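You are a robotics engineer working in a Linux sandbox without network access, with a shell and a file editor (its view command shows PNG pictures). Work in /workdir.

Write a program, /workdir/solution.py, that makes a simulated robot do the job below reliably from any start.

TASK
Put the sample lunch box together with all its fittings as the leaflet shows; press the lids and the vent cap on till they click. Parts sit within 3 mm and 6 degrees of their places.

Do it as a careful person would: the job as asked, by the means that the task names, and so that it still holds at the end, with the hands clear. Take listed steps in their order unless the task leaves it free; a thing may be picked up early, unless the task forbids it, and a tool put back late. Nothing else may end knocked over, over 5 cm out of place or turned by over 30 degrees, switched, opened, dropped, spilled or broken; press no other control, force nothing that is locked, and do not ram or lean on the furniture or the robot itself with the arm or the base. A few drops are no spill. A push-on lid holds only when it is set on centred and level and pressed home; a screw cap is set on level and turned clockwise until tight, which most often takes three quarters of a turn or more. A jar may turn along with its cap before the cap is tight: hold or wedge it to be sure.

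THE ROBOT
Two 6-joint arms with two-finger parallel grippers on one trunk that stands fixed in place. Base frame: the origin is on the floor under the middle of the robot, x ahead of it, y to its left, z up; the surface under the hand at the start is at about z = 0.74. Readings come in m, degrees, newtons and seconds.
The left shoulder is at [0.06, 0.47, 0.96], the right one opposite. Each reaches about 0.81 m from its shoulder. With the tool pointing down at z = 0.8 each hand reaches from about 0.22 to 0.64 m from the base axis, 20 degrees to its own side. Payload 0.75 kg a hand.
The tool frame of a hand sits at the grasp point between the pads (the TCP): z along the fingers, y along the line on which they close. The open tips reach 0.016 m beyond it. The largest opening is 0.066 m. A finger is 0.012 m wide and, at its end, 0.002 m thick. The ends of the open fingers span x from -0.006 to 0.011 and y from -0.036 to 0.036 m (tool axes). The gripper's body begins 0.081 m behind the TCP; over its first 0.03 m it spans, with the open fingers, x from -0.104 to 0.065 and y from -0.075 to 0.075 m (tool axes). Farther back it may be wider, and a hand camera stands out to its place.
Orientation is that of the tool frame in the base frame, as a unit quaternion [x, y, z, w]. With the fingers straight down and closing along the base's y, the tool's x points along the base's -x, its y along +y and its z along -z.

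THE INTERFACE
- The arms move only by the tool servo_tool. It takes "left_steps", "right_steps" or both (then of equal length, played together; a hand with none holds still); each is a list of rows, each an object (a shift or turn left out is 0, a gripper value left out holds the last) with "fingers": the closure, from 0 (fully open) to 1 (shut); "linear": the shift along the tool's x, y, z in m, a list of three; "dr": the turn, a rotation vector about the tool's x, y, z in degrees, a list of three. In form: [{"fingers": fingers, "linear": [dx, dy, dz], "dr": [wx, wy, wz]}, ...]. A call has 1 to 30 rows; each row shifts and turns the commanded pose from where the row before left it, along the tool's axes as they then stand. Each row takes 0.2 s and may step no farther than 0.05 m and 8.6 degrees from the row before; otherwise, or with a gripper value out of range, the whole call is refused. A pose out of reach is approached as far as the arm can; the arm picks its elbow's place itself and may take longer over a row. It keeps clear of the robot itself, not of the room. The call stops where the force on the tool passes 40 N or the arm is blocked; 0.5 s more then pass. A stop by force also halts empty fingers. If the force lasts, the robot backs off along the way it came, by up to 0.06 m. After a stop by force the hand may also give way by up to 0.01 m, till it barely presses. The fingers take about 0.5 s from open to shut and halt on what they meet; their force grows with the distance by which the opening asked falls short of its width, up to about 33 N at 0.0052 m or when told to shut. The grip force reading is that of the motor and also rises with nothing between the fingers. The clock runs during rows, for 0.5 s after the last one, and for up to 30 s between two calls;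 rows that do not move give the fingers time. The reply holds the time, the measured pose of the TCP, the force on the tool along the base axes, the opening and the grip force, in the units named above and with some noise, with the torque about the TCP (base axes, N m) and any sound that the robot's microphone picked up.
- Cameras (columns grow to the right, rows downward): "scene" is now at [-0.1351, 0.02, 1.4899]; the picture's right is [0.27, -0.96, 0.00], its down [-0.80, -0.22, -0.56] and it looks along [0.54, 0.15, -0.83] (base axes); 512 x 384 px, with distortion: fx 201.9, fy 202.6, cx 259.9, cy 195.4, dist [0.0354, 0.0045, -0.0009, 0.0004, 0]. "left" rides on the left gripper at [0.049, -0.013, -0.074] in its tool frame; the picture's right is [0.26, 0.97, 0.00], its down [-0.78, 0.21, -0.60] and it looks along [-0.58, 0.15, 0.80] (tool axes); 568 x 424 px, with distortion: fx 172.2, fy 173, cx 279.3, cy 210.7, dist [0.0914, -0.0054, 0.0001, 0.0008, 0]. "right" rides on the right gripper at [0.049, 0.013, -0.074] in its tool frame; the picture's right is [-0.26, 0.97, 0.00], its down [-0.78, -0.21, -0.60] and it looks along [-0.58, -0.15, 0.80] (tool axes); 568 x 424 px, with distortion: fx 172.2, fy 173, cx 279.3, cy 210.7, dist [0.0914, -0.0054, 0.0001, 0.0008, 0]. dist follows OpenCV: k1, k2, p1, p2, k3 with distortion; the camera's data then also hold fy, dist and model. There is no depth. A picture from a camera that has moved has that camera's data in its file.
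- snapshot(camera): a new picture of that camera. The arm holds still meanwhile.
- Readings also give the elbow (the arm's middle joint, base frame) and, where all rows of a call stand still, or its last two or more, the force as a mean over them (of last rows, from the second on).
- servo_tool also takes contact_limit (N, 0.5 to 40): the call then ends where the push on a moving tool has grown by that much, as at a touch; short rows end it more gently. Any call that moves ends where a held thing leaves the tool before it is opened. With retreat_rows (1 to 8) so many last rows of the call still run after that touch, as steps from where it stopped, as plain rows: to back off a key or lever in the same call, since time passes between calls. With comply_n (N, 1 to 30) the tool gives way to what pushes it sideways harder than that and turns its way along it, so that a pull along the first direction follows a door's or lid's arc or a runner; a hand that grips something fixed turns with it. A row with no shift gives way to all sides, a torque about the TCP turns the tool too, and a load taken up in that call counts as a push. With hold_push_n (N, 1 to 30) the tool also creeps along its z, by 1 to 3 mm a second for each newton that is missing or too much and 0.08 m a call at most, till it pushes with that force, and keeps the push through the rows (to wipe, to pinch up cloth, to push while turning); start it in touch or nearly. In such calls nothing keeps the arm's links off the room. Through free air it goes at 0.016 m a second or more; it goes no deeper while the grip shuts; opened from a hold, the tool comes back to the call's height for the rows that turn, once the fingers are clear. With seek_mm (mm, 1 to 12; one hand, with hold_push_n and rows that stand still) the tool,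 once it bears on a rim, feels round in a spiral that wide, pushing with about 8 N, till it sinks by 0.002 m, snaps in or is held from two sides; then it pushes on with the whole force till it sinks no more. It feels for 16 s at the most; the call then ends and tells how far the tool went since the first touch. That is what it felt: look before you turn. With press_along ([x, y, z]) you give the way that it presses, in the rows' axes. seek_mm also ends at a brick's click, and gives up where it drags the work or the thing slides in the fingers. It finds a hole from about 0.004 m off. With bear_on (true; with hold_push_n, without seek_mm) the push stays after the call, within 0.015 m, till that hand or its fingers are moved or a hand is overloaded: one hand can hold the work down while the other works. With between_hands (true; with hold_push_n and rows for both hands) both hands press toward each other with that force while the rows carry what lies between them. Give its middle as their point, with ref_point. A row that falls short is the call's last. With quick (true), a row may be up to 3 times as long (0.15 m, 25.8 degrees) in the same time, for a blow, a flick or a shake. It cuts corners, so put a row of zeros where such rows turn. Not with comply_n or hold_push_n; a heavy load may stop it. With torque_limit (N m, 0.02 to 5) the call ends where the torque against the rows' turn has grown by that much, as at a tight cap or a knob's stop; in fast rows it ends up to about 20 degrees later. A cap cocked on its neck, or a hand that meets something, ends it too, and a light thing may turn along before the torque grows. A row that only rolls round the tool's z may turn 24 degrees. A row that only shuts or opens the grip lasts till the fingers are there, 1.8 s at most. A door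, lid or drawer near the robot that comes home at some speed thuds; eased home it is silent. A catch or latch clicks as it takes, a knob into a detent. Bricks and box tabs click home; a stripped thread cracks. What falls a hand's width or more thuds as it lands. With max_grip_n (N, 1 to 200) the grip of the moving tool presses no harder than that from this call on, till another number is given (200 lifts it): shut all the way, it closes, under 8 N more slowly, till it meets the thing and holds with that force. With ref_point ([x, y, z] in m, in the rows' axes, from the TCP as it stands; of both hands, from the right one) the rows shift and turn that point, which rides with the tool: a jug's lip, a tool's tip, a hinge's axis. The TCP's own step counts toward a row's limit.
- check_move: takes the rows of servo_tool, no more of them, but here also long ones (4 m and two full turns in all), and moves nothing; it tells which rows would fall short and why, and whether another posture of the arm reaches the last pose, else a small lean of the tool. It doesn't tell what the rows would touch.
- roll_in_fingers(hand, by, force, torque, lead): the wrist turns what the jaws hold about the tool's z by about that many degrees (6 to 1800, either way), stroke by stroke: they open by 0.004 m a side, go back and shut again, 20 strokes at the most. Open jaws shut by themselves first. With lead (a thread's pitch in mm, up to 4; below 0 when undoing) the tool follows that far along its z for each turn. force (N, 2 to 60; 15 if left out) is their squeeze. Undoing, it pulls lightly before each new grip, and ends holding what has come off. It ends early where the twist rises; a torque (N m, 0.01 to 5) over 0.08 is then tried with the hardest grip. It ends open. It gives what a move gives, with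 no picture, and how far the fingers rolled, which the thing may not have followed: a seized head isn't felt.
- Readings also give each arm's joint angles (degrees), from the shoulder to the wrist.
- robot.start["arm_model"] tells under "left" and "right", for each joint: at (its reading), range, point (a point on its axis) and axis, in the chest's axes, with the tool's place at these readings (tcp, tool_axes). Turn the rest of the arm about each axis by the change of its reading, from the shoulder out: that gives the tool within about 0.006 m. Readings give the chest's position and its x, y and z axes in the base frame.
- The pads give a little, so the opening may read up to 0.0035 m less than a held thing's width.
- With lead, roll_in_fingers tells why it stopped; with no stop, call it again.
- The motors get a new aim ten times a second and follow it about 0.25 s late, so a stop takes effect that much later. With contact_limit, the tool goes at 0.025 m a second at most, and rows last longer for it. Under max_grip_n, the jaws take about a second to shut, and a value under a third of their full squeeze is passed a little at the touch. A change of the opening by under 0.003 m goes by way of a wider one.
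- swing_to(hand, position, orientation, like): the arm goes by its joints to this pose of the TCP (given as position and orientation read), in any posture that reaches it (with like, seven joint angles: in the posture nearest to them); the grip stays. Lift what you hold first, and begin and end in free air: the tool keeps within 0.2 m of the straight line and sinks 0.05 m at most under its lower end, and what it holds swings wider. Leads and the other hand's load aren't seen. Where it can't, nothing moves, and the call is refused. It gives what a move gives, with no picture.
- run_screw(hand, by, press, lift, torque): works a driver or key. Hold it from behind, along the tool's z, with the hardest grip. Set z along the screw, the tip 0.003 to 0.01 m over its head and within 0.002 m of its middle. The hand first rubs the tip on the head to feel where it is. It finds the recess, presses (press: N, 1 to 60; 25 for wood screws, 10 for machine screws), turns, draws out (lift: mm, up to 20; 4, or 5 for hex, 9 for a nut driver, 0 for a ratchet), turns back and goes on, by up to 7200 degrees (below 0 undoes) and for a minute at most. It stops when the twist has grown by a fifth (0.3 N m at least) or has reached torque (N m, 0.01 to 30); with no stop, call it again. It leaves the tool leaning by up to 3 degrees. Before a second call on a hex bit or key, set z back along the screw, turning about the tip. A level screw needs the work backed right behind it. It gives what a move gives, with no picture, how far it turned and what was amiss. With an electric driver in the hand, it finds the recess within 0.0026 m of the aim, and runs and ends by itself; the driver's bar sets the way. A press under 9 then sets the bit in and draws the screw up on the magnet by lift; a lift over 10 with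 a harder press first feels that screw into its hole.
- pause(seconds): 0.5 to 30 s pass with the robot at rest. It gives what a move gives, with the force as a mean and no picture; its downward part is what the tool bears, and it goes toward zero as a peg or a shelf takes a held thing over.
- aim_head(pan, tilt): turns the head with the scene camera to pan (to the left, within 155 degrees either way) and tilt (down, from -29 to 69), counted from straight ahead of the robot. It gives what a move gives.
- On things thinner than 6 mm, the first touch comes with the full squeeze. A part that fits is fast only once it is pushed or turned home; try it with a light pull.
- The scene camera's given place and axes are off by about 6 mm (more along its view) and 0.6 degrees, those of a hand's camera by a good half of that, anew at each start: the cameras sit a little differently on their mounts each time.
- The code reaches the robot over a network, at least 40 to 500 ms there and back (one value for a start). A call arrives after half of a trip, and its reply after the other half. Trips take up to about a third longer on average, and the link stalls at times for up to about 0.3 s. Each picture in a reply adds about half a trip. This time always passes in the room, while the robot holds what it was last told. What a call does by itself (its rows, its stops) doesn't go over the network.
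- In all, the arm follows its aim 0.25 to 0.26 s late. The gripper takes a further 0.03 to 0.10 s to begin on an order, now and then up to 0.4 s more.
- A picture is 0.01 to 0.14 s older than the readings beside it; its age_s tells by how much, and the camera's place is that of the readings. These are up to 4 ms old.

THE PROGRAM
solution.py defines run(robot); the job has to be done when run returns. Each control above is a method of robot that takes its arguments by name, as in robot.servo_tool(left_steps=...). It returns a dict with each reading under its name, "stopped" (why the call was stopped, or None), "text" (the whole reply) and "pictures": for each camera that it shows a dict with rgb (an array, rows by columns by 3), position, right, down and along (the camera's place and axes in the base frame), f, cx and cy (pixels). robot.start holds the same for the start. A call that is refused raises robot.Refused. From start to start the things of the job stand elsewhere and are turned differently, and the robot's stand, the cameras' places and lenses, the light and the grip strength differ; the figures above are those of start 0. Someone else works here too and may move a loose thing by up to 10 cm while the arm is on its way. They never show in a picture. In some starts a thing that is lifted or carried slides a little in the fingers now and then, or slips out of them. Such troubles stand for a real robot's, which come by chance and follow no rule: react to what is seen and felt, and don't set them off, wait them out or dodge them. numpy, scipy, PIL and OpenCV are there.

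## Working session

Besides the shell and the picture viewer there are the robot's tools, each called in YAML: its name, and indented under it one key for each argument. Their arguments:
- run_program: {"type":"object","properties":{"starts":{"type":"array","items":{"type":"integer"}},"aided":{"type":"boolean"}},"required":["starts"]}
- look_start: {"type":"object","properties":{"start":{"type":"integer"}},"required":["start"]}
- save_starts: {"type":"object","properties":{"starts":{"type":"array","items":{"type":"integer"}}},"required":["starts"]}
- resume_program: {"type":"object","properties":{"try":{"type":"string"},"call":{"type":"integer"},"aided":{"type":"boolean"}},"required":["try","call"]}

Start 0 reads:
time: 0.0
left_position: [0.3437, 0.0803, 0.9912]
left_orientation: [0.002, 1.0, 0.01, -0.008]
left_force: [0.7, -0.7, 1.3]
left_wrist_torque: [-0.05, 0.04, 0.03]
left_grip_width: 0.066
left_grip_force: 0.1
left_joint angles: [53.9, 26.5, 0.0, 65.6, 0.1, 89.3, 53.6]
left_elbow: [0.1702, 0.3191, 1.2021]
right_position: [0.3062, -0.1766, 1.0638]
right_orientation: [-0.004, 1.0, -0.006, -0.007]
right_force: [0.1, -0.7, 0.0]
right_wrist_torque: [-0.01, 0.0, -0.02]
right_grip_width: 0.066
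right_grip_force: 0.1
right_joint angles: [49.9, 5.3, 0.0, 82.8, 0.2, 93.0, 49.5]
right_elbow: [0.1158, -0.4039, 1.2532]
chest position: [0.0001, -0.0001, 0.9599]
chest axes: [[1.0, 0.0004, 0.0], [-0.0004, 1.0, 0.0], [0.0, 0.0, 1.0]]
head pan, tilt: [15.6, 55.7]
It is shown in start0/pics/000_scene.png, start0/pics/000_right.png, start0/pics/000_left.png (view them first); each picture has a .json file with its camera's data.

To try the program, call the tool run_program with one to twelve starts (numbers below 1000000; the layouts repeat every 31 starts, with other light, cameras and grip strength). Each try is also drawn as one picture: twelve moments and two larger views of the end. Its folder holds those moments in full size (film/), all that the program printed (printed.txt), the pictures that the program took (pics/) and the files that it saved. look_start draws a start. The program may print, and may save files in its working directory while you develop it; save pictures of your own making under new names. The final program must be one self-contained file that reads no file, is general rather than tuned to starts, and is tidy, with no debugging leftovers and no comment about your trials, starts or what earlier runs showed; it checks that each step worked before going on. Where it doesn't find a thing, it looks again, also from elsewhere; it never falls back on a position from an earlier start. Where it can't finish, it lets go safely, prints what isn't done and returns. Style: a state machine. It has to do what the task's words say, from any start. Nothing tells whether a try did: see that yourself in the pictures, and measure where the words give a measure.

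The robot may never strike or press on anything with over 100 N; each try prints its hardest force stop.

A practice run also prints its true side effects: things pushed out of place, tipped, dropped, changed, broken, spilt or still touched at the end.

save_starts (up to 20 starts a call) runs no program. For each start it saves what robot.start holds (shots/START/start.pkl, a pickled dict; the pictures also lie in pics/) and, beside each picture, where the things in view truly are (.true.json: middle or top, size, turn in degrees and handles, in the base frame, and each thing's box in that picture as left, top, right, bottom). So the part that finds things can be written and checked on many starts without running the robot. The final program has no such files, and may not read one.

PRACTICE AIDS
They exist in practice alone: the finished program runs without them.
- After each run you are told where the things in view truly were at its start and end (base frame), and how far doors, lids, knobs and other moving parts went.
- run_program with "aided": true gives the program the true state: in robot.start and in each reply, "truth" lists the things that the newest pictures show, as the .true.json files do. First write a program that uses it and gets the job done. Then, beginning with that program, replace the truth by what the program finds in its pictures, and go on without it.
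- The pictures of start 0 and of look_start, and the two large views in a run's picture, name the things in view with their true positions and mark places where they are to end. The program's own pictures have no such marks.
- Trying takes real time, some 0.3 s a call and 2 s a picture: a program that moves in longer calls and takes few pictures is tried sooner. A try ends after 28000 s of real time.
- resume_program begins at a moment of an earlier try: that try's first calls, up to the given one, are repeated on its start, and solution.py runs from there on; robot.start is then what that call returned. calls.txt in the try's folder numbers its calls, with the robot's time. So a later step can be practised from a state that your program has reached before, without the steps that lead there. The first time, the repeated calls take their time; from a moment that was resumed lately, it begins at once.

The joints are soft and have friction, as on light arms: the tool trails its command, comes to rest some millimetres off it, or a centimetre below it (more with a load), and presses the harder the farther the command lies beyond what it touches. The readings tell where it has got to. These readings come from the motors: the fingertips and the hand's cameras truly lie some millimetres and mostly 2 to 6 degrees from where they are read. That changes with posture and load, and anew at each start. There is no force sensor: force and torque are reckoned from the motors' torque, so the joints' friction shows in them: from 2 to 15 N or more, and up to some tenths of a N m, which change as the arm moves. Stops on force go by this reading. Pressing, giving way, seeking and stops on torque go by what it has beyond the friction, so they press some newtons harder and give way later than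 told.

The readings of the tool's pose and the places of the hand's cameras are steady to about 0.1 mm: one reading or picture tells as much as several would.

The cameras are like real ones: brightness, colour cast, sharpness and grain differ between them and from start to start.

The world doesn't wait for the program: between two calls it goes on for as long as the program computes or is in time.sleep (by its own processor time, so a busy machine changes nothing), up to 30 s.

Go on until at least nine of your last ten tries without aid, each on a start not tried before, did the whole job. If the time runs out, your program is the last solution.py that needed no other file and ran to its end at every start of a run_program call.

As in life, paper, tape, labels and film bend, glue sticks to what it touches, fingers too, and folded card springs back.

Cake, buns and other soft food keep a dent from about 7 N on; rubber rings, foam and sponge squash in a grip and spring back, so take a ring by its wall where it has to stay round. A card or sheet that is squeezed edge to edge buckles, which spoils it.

```bash
cd /workdir; ls -laR . | head -50; cat start0/pics/*.json; nproc; free -g; python3 -c "import cv2, scipy, numpy; print(cv2.__version__, scipy.__version__, numpy.__version__)"
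```

```text
.:
total 16
drwxr-xr-x  4 agent agent 4096 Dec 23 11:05 .
drwxr-xr-x 22 root  root  4096 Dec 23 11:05 ..
drwxr-xr-x  2 agent agent 4096 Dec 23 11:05 pics
drwxr-xr-x  3 agent agent 4096 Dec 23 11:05 start0

./pics:
total 8
drwxr-xr-x 2 agent agent 4096 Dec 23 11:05 .
drwxr-xr-x 4 agent agent 4096 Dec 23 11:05 ..

./start0:
total 12
drwxr-xr-x 3 agent agent 4096 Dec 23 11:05 .
drwxr-xr-x 4 agent agent 4096 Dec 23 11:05 ..
drwxr-xr-x 2 agent agent 4096 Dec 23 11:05 pics

./start0/pics:
total 1004
drwxr-xr-x 2 agent agent   4096 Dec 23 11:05 .
drwxr-xr-x 3 agent agent   4096 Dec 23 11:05 ..
-rw-r--r-- 1 agent agent    275 Jan  1  1970 000_left.json
-rw-r--r-- 1 agent agent 300437 Jan  1  1970 000_left.png
-rw-r--r-- 1 agent agent    273 Jan  1  1970 000_right.json
-rw-r--r-- 1 agent agent 377382 Jan  1  1970 000_right.png
-rw-r--r-- 1 agent agent    274 Jan  1  1970 000_scene.json
-rw-r--r-- 1 agent agent 321959 Jan  1  1970 000_scene.png
{"position": [0.2955, 0.0662, 1.0661], "right": [-0.2519, 0.9675, 0.021], "down": [0.7854, 0.1917, 0.5885], "along": [0.5654, 0.1648, -0.8082], "f": 172.2, "cx": 279.3, "cy": 210.7, "fy": 173.0, "dist": [0.0914, -0.0054, 0.0001, 0.0008, 0], "model": "radial", "age_s": 0.024}{"position": [0.2591, -0.1628, 1.1386], "right": [0.2502, 0.968, -0.0162], "down": [0.785, -0.193, 0.5886], "along": [0.5667, -0.16, -0.8083], "f": 172.2, "cx": 279.3, "cy": 210.7, "fy": 173.0, "dist": [0.0914, -0.0054, 0.0001, 0.0008, 0], "model": "radial", "age_s": 0.02}{"position": [-0.1351, 0.02, 1.4899], "right": [0.2701, -0.9628, 0.0], "down": [-0.7956, -0.2232, -0.5633], "along": [0.5423, 0.1521, -0.8263], "f": 201.9, "cx": 259.9, "cy": 195.4, "fy": 202.6, "dist": [0.0354, 0.0045, -0.0009, 0.0004, 0], "model": "radial", "age_s": 0.04}2
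               total        used        free      shared  buff/cache   available
Mem:               3           0           3           0           0           3
Swap:              0           0           0
4.12.0 1.16.1 2.3.5
```

View /workdir/start0/pics/000_scene.png

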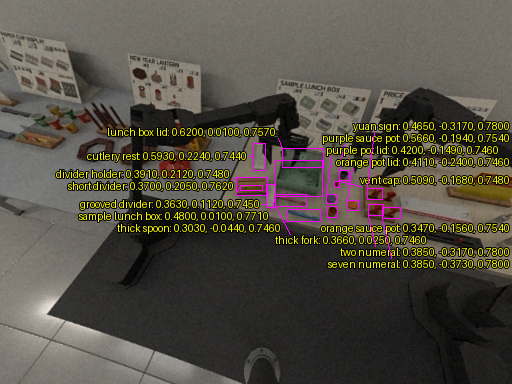

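View /workdir/start0/pics/000_right.png

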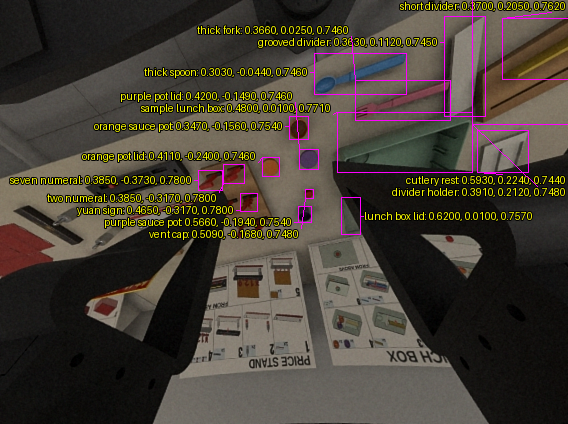

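View /workdir/start0/pics/000_left.png

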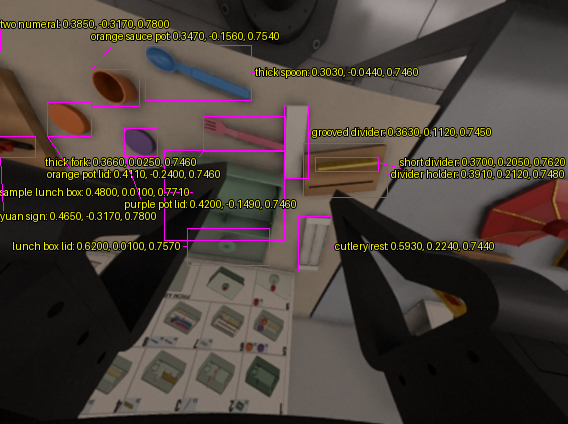

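save_starts:
  starts: [0,1,2,3,4,5,6,7,8,9,10,11,12,13,14,15,16,17,18,19]

```text
shots/0: start.pkl, pics/000_scene.true.json, pics/000_right.true.json, pics/000_left.true.json
shots/1: start.pkl, pics/000_scene.true.json, pics/000_right.true.json, pics/000_left.true.json
shots/2: start.pkl, pics/000_scene.true.json, pics/000_right.true.json, pics/000_left.true.json
shots/3: start.pkl, pics/000_scene.true.json, pics/000_right.true.json, pics/000_left.true.json
shots/4: start.pkl, pics/000_scene.true.json, pics/000_right.true.json, pics/000_left.true.json
shots/5: start.pkl, pics/000_scene.true.json, pics/000_right.true.json, pics/000_left.true.json
shots/6: start.pkl, pics/000_scene.true.json, pics/000_right.true.json, pics/000_left.true.json
shots/7: start.pkl, pics/000_scene.true.json, pics/000_right.true.json, pics/000_left.true.json
shots/8: start.pkl, pics/000_scene.true.json, pics/000_right.true.json, pics/000_left.true.json
shots/9: start.pkl, pics/000_scene.true.json, pics/000_right.true.json, pics/000_left.true.json
shots/10: start.pkl, pics/000_scene.true.json, pics/000_right.true.json, pics/000_left.true.json
shots/11: start.pkl, pics/000_scene.true.json, pics/000_right.true.json, pics/000_left.true.json
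shots/12: start.pkl, pics/000_scene.true.json, pics/000_right.true.json, pics/000_left.true.json
shots/13: start.pkl, pics/000_scene.true.json, pics/000_right.true.json, pics/000_left.true.json
shots/14: start.pkl, pics/000_scene.true.json, pics/000_right.true.json, pics/000_left.true.json
shots/15: start.pkl, pics/000_scene.true.json, pics/000_right.true.json, pics/000_left.true.json
shots/16: start.pkl, pics/000_scene.true.json, pics/000_right.true.json, pics/000_left.true.json
shots/17: start.pkl, pics/000_scene.true.json, pics/000_right.true.json, pics/000_left.true.json
shots/18: start.pkl, pics/000_scene.true.json, pics/000_right.true.json, pics/000_left.true.json
shots/19: start.pkl, pics/000_scene.true.json, pics/000_right.true.json, pics/000_left.true.json
```

look_start:
  start: 1

```text
time: 0.0
left_position: [0.3462, 0.2339, 1.0891]
left_orientation: [0.001, 1.0, 0.006, -0.009]
left_force: [0.5, 0.1, 0.8]
left_wrist_torque: [-0.01, -0.03, 0.01]
left_grip_width: 0.066
left_grip_force: 0.1
left_joint angles: [39.4, 3.4, 0.0, 80.3, 0.1, 97.5, 39.3]
left_elbow: [0.1199, 0.4209, 1.2562]
right_position: [0.3326, -0.1169, 0.9848]
right_orientation: [-0.002, 1.0, -0.008, -0.007]
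right_force: [0.6, 0.8, -0.5]
right_wrist_torque: [-0.01, 0.0, 0.02]
right_grip_width: 0.066
right_grip_force: 0.2
right_joint angles: [52.3, 18.8, 0.0, 78.9, 0.1, 83.5, 52.0]
right_elbow: [0.154, -0.3491, 1.225]
chest position: [-0.0001, -0.0, 0.9598]
chest axes: [[1.0, 0.0, 0.0], [0.0, 1.0, 0.0], [0.0, 0.0, 1.0]]
head pan, tilt: [1.2, 42.4]
pictures: runs/002_start1/pics/000_scene.png, runs/002_start1/pics/000_right.png, runs/002_start1/pics/000_left.png
```

```bash
cd /workdir; cat shots/0/pics/000_scene.true.json | python3 -m json.tool --compact; echo; python3 -c "
import pickle
d=pickle.load(open('shots/0/start.pkl','rb'))
for k,v in d.items():
    if k=='pictures':
        for c,p in v.items(): print(c,{a:(b if a!='rgb' else b.shape) for a,b in p.items()})
    else: print(k,repr(v))
"
```

```text
{"time_s":0.0,"things":[{"name":"sample lunch box","centre":[0.48,0.01,0.771],"size":[0.19,0.126,0.062],"yaw":-90.0,"tilt":0,"foot_top_z":[0.74,0.802],"box":[275,160,322,196]},{"name":"grooved divider","centre":[0.363,0.112,0.745],"size":[0.119,0.009,0.035],"yaw":-169.0,"tilt":81,"foot_top_z":[0.738,0.752],"box":[266,184,275,207]},{"name":"short divider","centre":[0.37,0.205,0.762],"size":[0.097,0.004,0.035],"yaw":-72.0,"tilt":0,"foot_top_z":[0.745,0.78],"box":[240,185,262,190]},{"name":"orange sauce pot","centre":[0.347,-0.156,0.754],"size":[0.036,0.036,0.028],"yaw":173.0,"tilt":0,"foot_top_z":[0.74,0.768],"box":[327,206,337,217]},{"name":"purple sauce pot","centre":[0.566,-0.194,0.754],"size":[0.036,0.036,0.028],"yaw":156.0,"tilt":0,"foot_top_z":[0.74,0.768],"box":[339,170,349,180]},{"name":"cutlery rest","centre":[0.593,0.224,0.744],"size":[0.182,0.056,0.009],"yaw":9.0,"tilt":0,"foot_top_z":[0.74,0.749],"box":[253,143,265,170]},{"name":"thick spoon","centre":[0.303,-0.044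,0.746],"size":[0.139,0.022,0.013],"yaw":-94.0,"tilt":0,"foot_top_z":[0.74,0.753],"box":[287,209,320,221]},{"name":"thick fork","centre":[0.366,0.025,0.746],"size":[0.14,0.021,0.013],"yaw":-93.0,"tilt":0,"foot_top_z":[0.74,0.753],"box":[275,194,306,206]},{"name":"orange pot lid","centre":[0.411,-0.24,0.746],"size":[0.041,0.041,0.012],"yaw":75.0,"tilt":0,"foot_top_z":[0.74,0.751],"box":[347,200,358,210]},{"name":"purple pot lid","centre":[0.42,-0.149,0.746],"size":[0.041,0.041,0.012],"yaw":71.0,"tilt":0,"foot_top_z":[0.74,0.751],"box":[326,194,336,203]},{"name":"lunch box lid","centre":[0.62,0.01,0.757],"size":[0.197,0.133,0.035],"yaw":-90.0,"tilt":0,"foot_top_z":[0.74,0.775],"box":[282,148,323,167]},{"name":"vent cap","centre":[0.509,-0.168,0.748],"size":[0.02,0.02,0.016],"yaw":-142.0,"tilt":0,"foot_top_z":[0.74,0.756],"box":[334,181,339,187]},{"name":"divider holder","centre":[0.391,0.212,0.748],"size":[0.14,0.085,0.017],"yaw":-72.0,"tilt":0,"foot_top_z":[0.74,0.757],"box":[236,177,267,195]},{"name":"two numeral","centre":[0.385,-0.317,0.78],"size":[0.038,0.008,0.071],"yaw":-90.0,"tilt":0,"foot_top_z":[0.745,0.816],"box":[368,204,383,215]},{"name":"seven numeral","centre":[0.385,-0.373,0.78],"size":[0.038,0.008,0.07],"yaw":-90.0,"tilt":0,"foot_top_z":[0.745,0.815],"box":[382,207,400,218]},{"name":"yuan sign","centre":[0.465,-0.317,0.78],"size":[0.038,0.008,0.07],"yaw":-90.0,"tilt":0,"foot_top_z":[0.745,0.815],"box":[367,188,382,199]}]}

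stopped None
text 'time: 0.0\nleft_position: [0.3437, 0.0803, 0.9912]\nleft_orientation: [0.002, 1.0, 0.01, -0.008]\nleft_force: [0.7, -0.7, 1.3]\nleft_wrist_torque: [-0.05, 0.04, 0.03]\nleft_grip_width: 0.066\nleft_grip_force: 0.1\nleft_joint angles: [53.9, 26.5, 0.0, 65.6, 0.1, 89.3, 53.6]\nleft_elbow: [0.1702, 0.3191, 1.2021]\nright_position: [0.3062, -0.1766, 1.0638]\nright_orientation: [-0.004, 1.0, -0.006, -0.007]\nright_force: [0.1, -0.7, 0.0]\nright_wrist_torque: [-0.01, 0.0, -0.02]\nright_grip_width: 0.066\nright_grip_force: 0.1\nright_joint angles: [49.9, 5.3, 0.0, 82.8, 0.2, 93.0, 49.5]\nright_elbow: [0.1158, -0.4039, 1.2532]\nchest position: [0.0001, -0.0001, 0.9599]\nchest axes: [[1.0, 0.0004, 0.0], [-0.0004, 1.0, 0.0], [0.0, 0.0, 1.0]]\nhead pan, tilt: [15.6, 55.7]'
time 0.0
left_position [0.3437, 0.0803, 0.9912]
left_orientation [0.002, 1.0, 0.01, -0.008]
left_force [0.7, -0.7, 1.3]
left_wrist_torque [-0.05, 0.04, 0.03]
left_grip_width 0.066
left_grip_force 0.1
left_joint angles [53.9, 26.5, 0.0, 65.6, 0.1, 89.3, 53.6]
left_elbow [0.1702, 0.3191, 1.2021]
right_position [0.3062, -0.1766, 1.0638]
right_orientation [-0.004, 1.0, -0.006, -0.007]
right_force [0.1, -0.7, 0.0]
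right_wrist_torque [-0.01, 0.0, -0.02]
right_grip_width 0.066
right_grip_force 0.1
right_joint angles [49.9, 5.3, 0.0, 82.8, 0.2, 93.0, 49.5]
right_elbow [0.1158, -0.4039, 1.2532]
chest position [0.0001, -0.0001, 0.9599]
chest axes [[1.0, 0.0004, 0.0], [-0.0004, 1.0, 0.0], [0.0, 0.0, 1.0]]
head pan, tilt [15.6, 55.7]
scene {'position': array([-0.1351,  0.02  ,  1.4899]), 'right': array([ 0.2701, -0.9628,  0.    ]), 'down': array([-0.7956, -0.2232, -0.5633]), 'along': array([ 0.5423,  0.1521, -0.8263]), 'f': 201.9, 'cx': 259.9, 'cy': 195.4, 'fy': 202.6, 'dist': array([ 0.0354,  0.0045, -0.0009,  0.0004,  0.    ]), 'model': 'radial', 'age_s': 0.04, 'rgb': (384, 512, 3)}
right {'position': array([ 0.2591, -0.1628,  1.1386]), 'right': array([ 0.2502,  0.968 , -0.0162]), 'down': array([ 0.785 , -0.193 ,  0.5886]), 'along': array([ 0.5667, -0.16  , -0.8083]), 'f': 172.2, 'cx': 279.3, 'cy': 210.7, 'fy': 173.0, 'dist': array([ 0.0914, -0.0054,  0.0001,  0.0008,  0.    ]), 'model': 'radial', 'age_s': 0.02, 'rgb': (424, 568, 3)}
left {'position': array([0.2955, 0.0662, 1.0661]), 'right': array([-0.2519,  0.9675,  0.021 ]), 'down': array([0.7854, 0.1917, 0.5885]), 'along': array([ 0.5654,  0.1648, -0.8082]), 'f': 172.2, 'cx': 279.3, 'cy': 210.7, 'fy': 173.0, 'dist': array([ 0.0914, -0.0054,  0.0001,  0.0008,  0.    ]), 'model': 'radial', 'age_s': 0.024, 'rgb': (424, 568, 3)}
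arm_model {'left': {'at': [53.92, 26.52, 0.0, 65.57, 0.09, 89.31, 53.64], 'range': [[-175.0, 175.0], [-104.0, 70.0], [0.0, 0.0], [2.0, 178.0], [-175.0, 175.0], [-105.0, 126.0], [-175.0, 175.0]], 'point': [[0.06, 0.47, -0.048], [0.06, 0.47, 0.0], [0.06, 0.47, 0.0], [0.1703, 0.3187, 0.2418], [0.288, 0.1571, 0.2345], [0.3468, 0.0764, 0.2309], [0.3452, 0.0783, 0.1262]], 'axis': [[0.0, 0.0, -1.0], [0.8082, 0.5889, 0.0], [0.0, 0.0, 0.0], [0.8082, 0.5889, 0.0], [-0.5885, 0.8077, 0.0365], [0.8082, 0.5889, -0.0015], [0.0156, -0.0189, 0.9997]], 'slides': [False, False, False, False, False, False, False], 'tcp': [0.3438, 0.0801, 0.0312], 'tool_axes': [[-0.9999, 0.004, 0.0149], [0.0043, 0.9998, 0.0188], [-0.0148, 0.0189, -0.9997]]}, 'right': {'at': [49.92, 5.27, 0.0, 82.77, 0.19, 93.05, 49.52], 'range': [[-175.0, 175.0], [-104.0, 70.0], [0.0, 0.0], [2.0, 178.0], [-175.0, 175.0], [-105.0, 126.0], [-175.0, 175.0]], 'point': [[0.06, -0.47, -0.0481], [0.06, -0.47, 0.0], [0.06, -0.47, 0.0], [0.1159, -0.4036, 0.2933], [0.2446, -0.2506, 0.3001], [0.309, -0.1742, 0.3035], [0.3074, -0.1755, 0.1988]], 'axis': [[0.0, 0.0, 1.0], [-0.7651, 0.6439, 0.0], [0.0, 0.0, 0.0], [-0.7651, 0.6439, 0.0], [0.6435, 0.7646, 0.0342], [-0.7652, 0.6438, 0.0034], [-0.0148, -0.0123, -0.9998]], 'slides': [False, False, False, False, False, False, False], 'tcp': [0.3061, -0.1766, 0.1038], 'tool_axes': [[-0.9999, -0.0061, 0.0141], [-0.0063, 0.9999, -0.0122], [-0.014, -0.0123, -0.9998]]}}
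```

View /workdir/runs/002_start1/pics/000_scene.png

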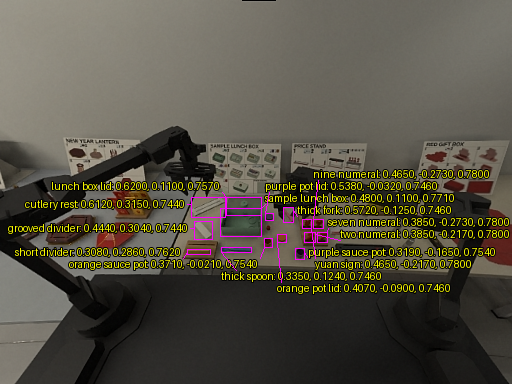

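save_starts:
  starts: [20,21,22,23,24,25,26,27,28,29,30]

```text
shots/20: start.pkl, pics/000_scene.true.json, pics/000_right.true.json, pics/000_left.true.json
shots/21: start.pkl, pics/000_scene.true.json, pics/000_right.true.json, pics/000_left.true.json
shots/22: start.pkl, pics/000_scene.true.json, pics/000_right.true.json, pics/000_left.true.json
shots/23: start.pkl, pics/000_scene.true.json, pics/000_right.true.json, pics/000_left.true.json
shots/24: start.pkl, pics/000_scene.true.json, pics/000_right.true.json, pics/000_left.true.json
shots/25: start.pkl, pics/000_scene.true.json, pics/000_right.true.json, pics/000_left.true.json
shots/26: start.pkl, pics/000_scene.true.json, pics/000_right.true.json, pics/000_left.true.json
shots/27: start.pkl, pics/000_scene.true.json, pics/000_right.true.json, pics/000_left.true.json
shots/28: start.pkl, pics/000_scene.true.json, pics/000_right.true.json, pics/000_left.true.json
shots/29: start.pkl, pics/000_scene.true.json, pics/000_right.true.json, pics/000_left.true.json
shots/30: start.pkl, pics/000_scene.true.json, pics/000_right.true.json, pics/000_left.true.json
```

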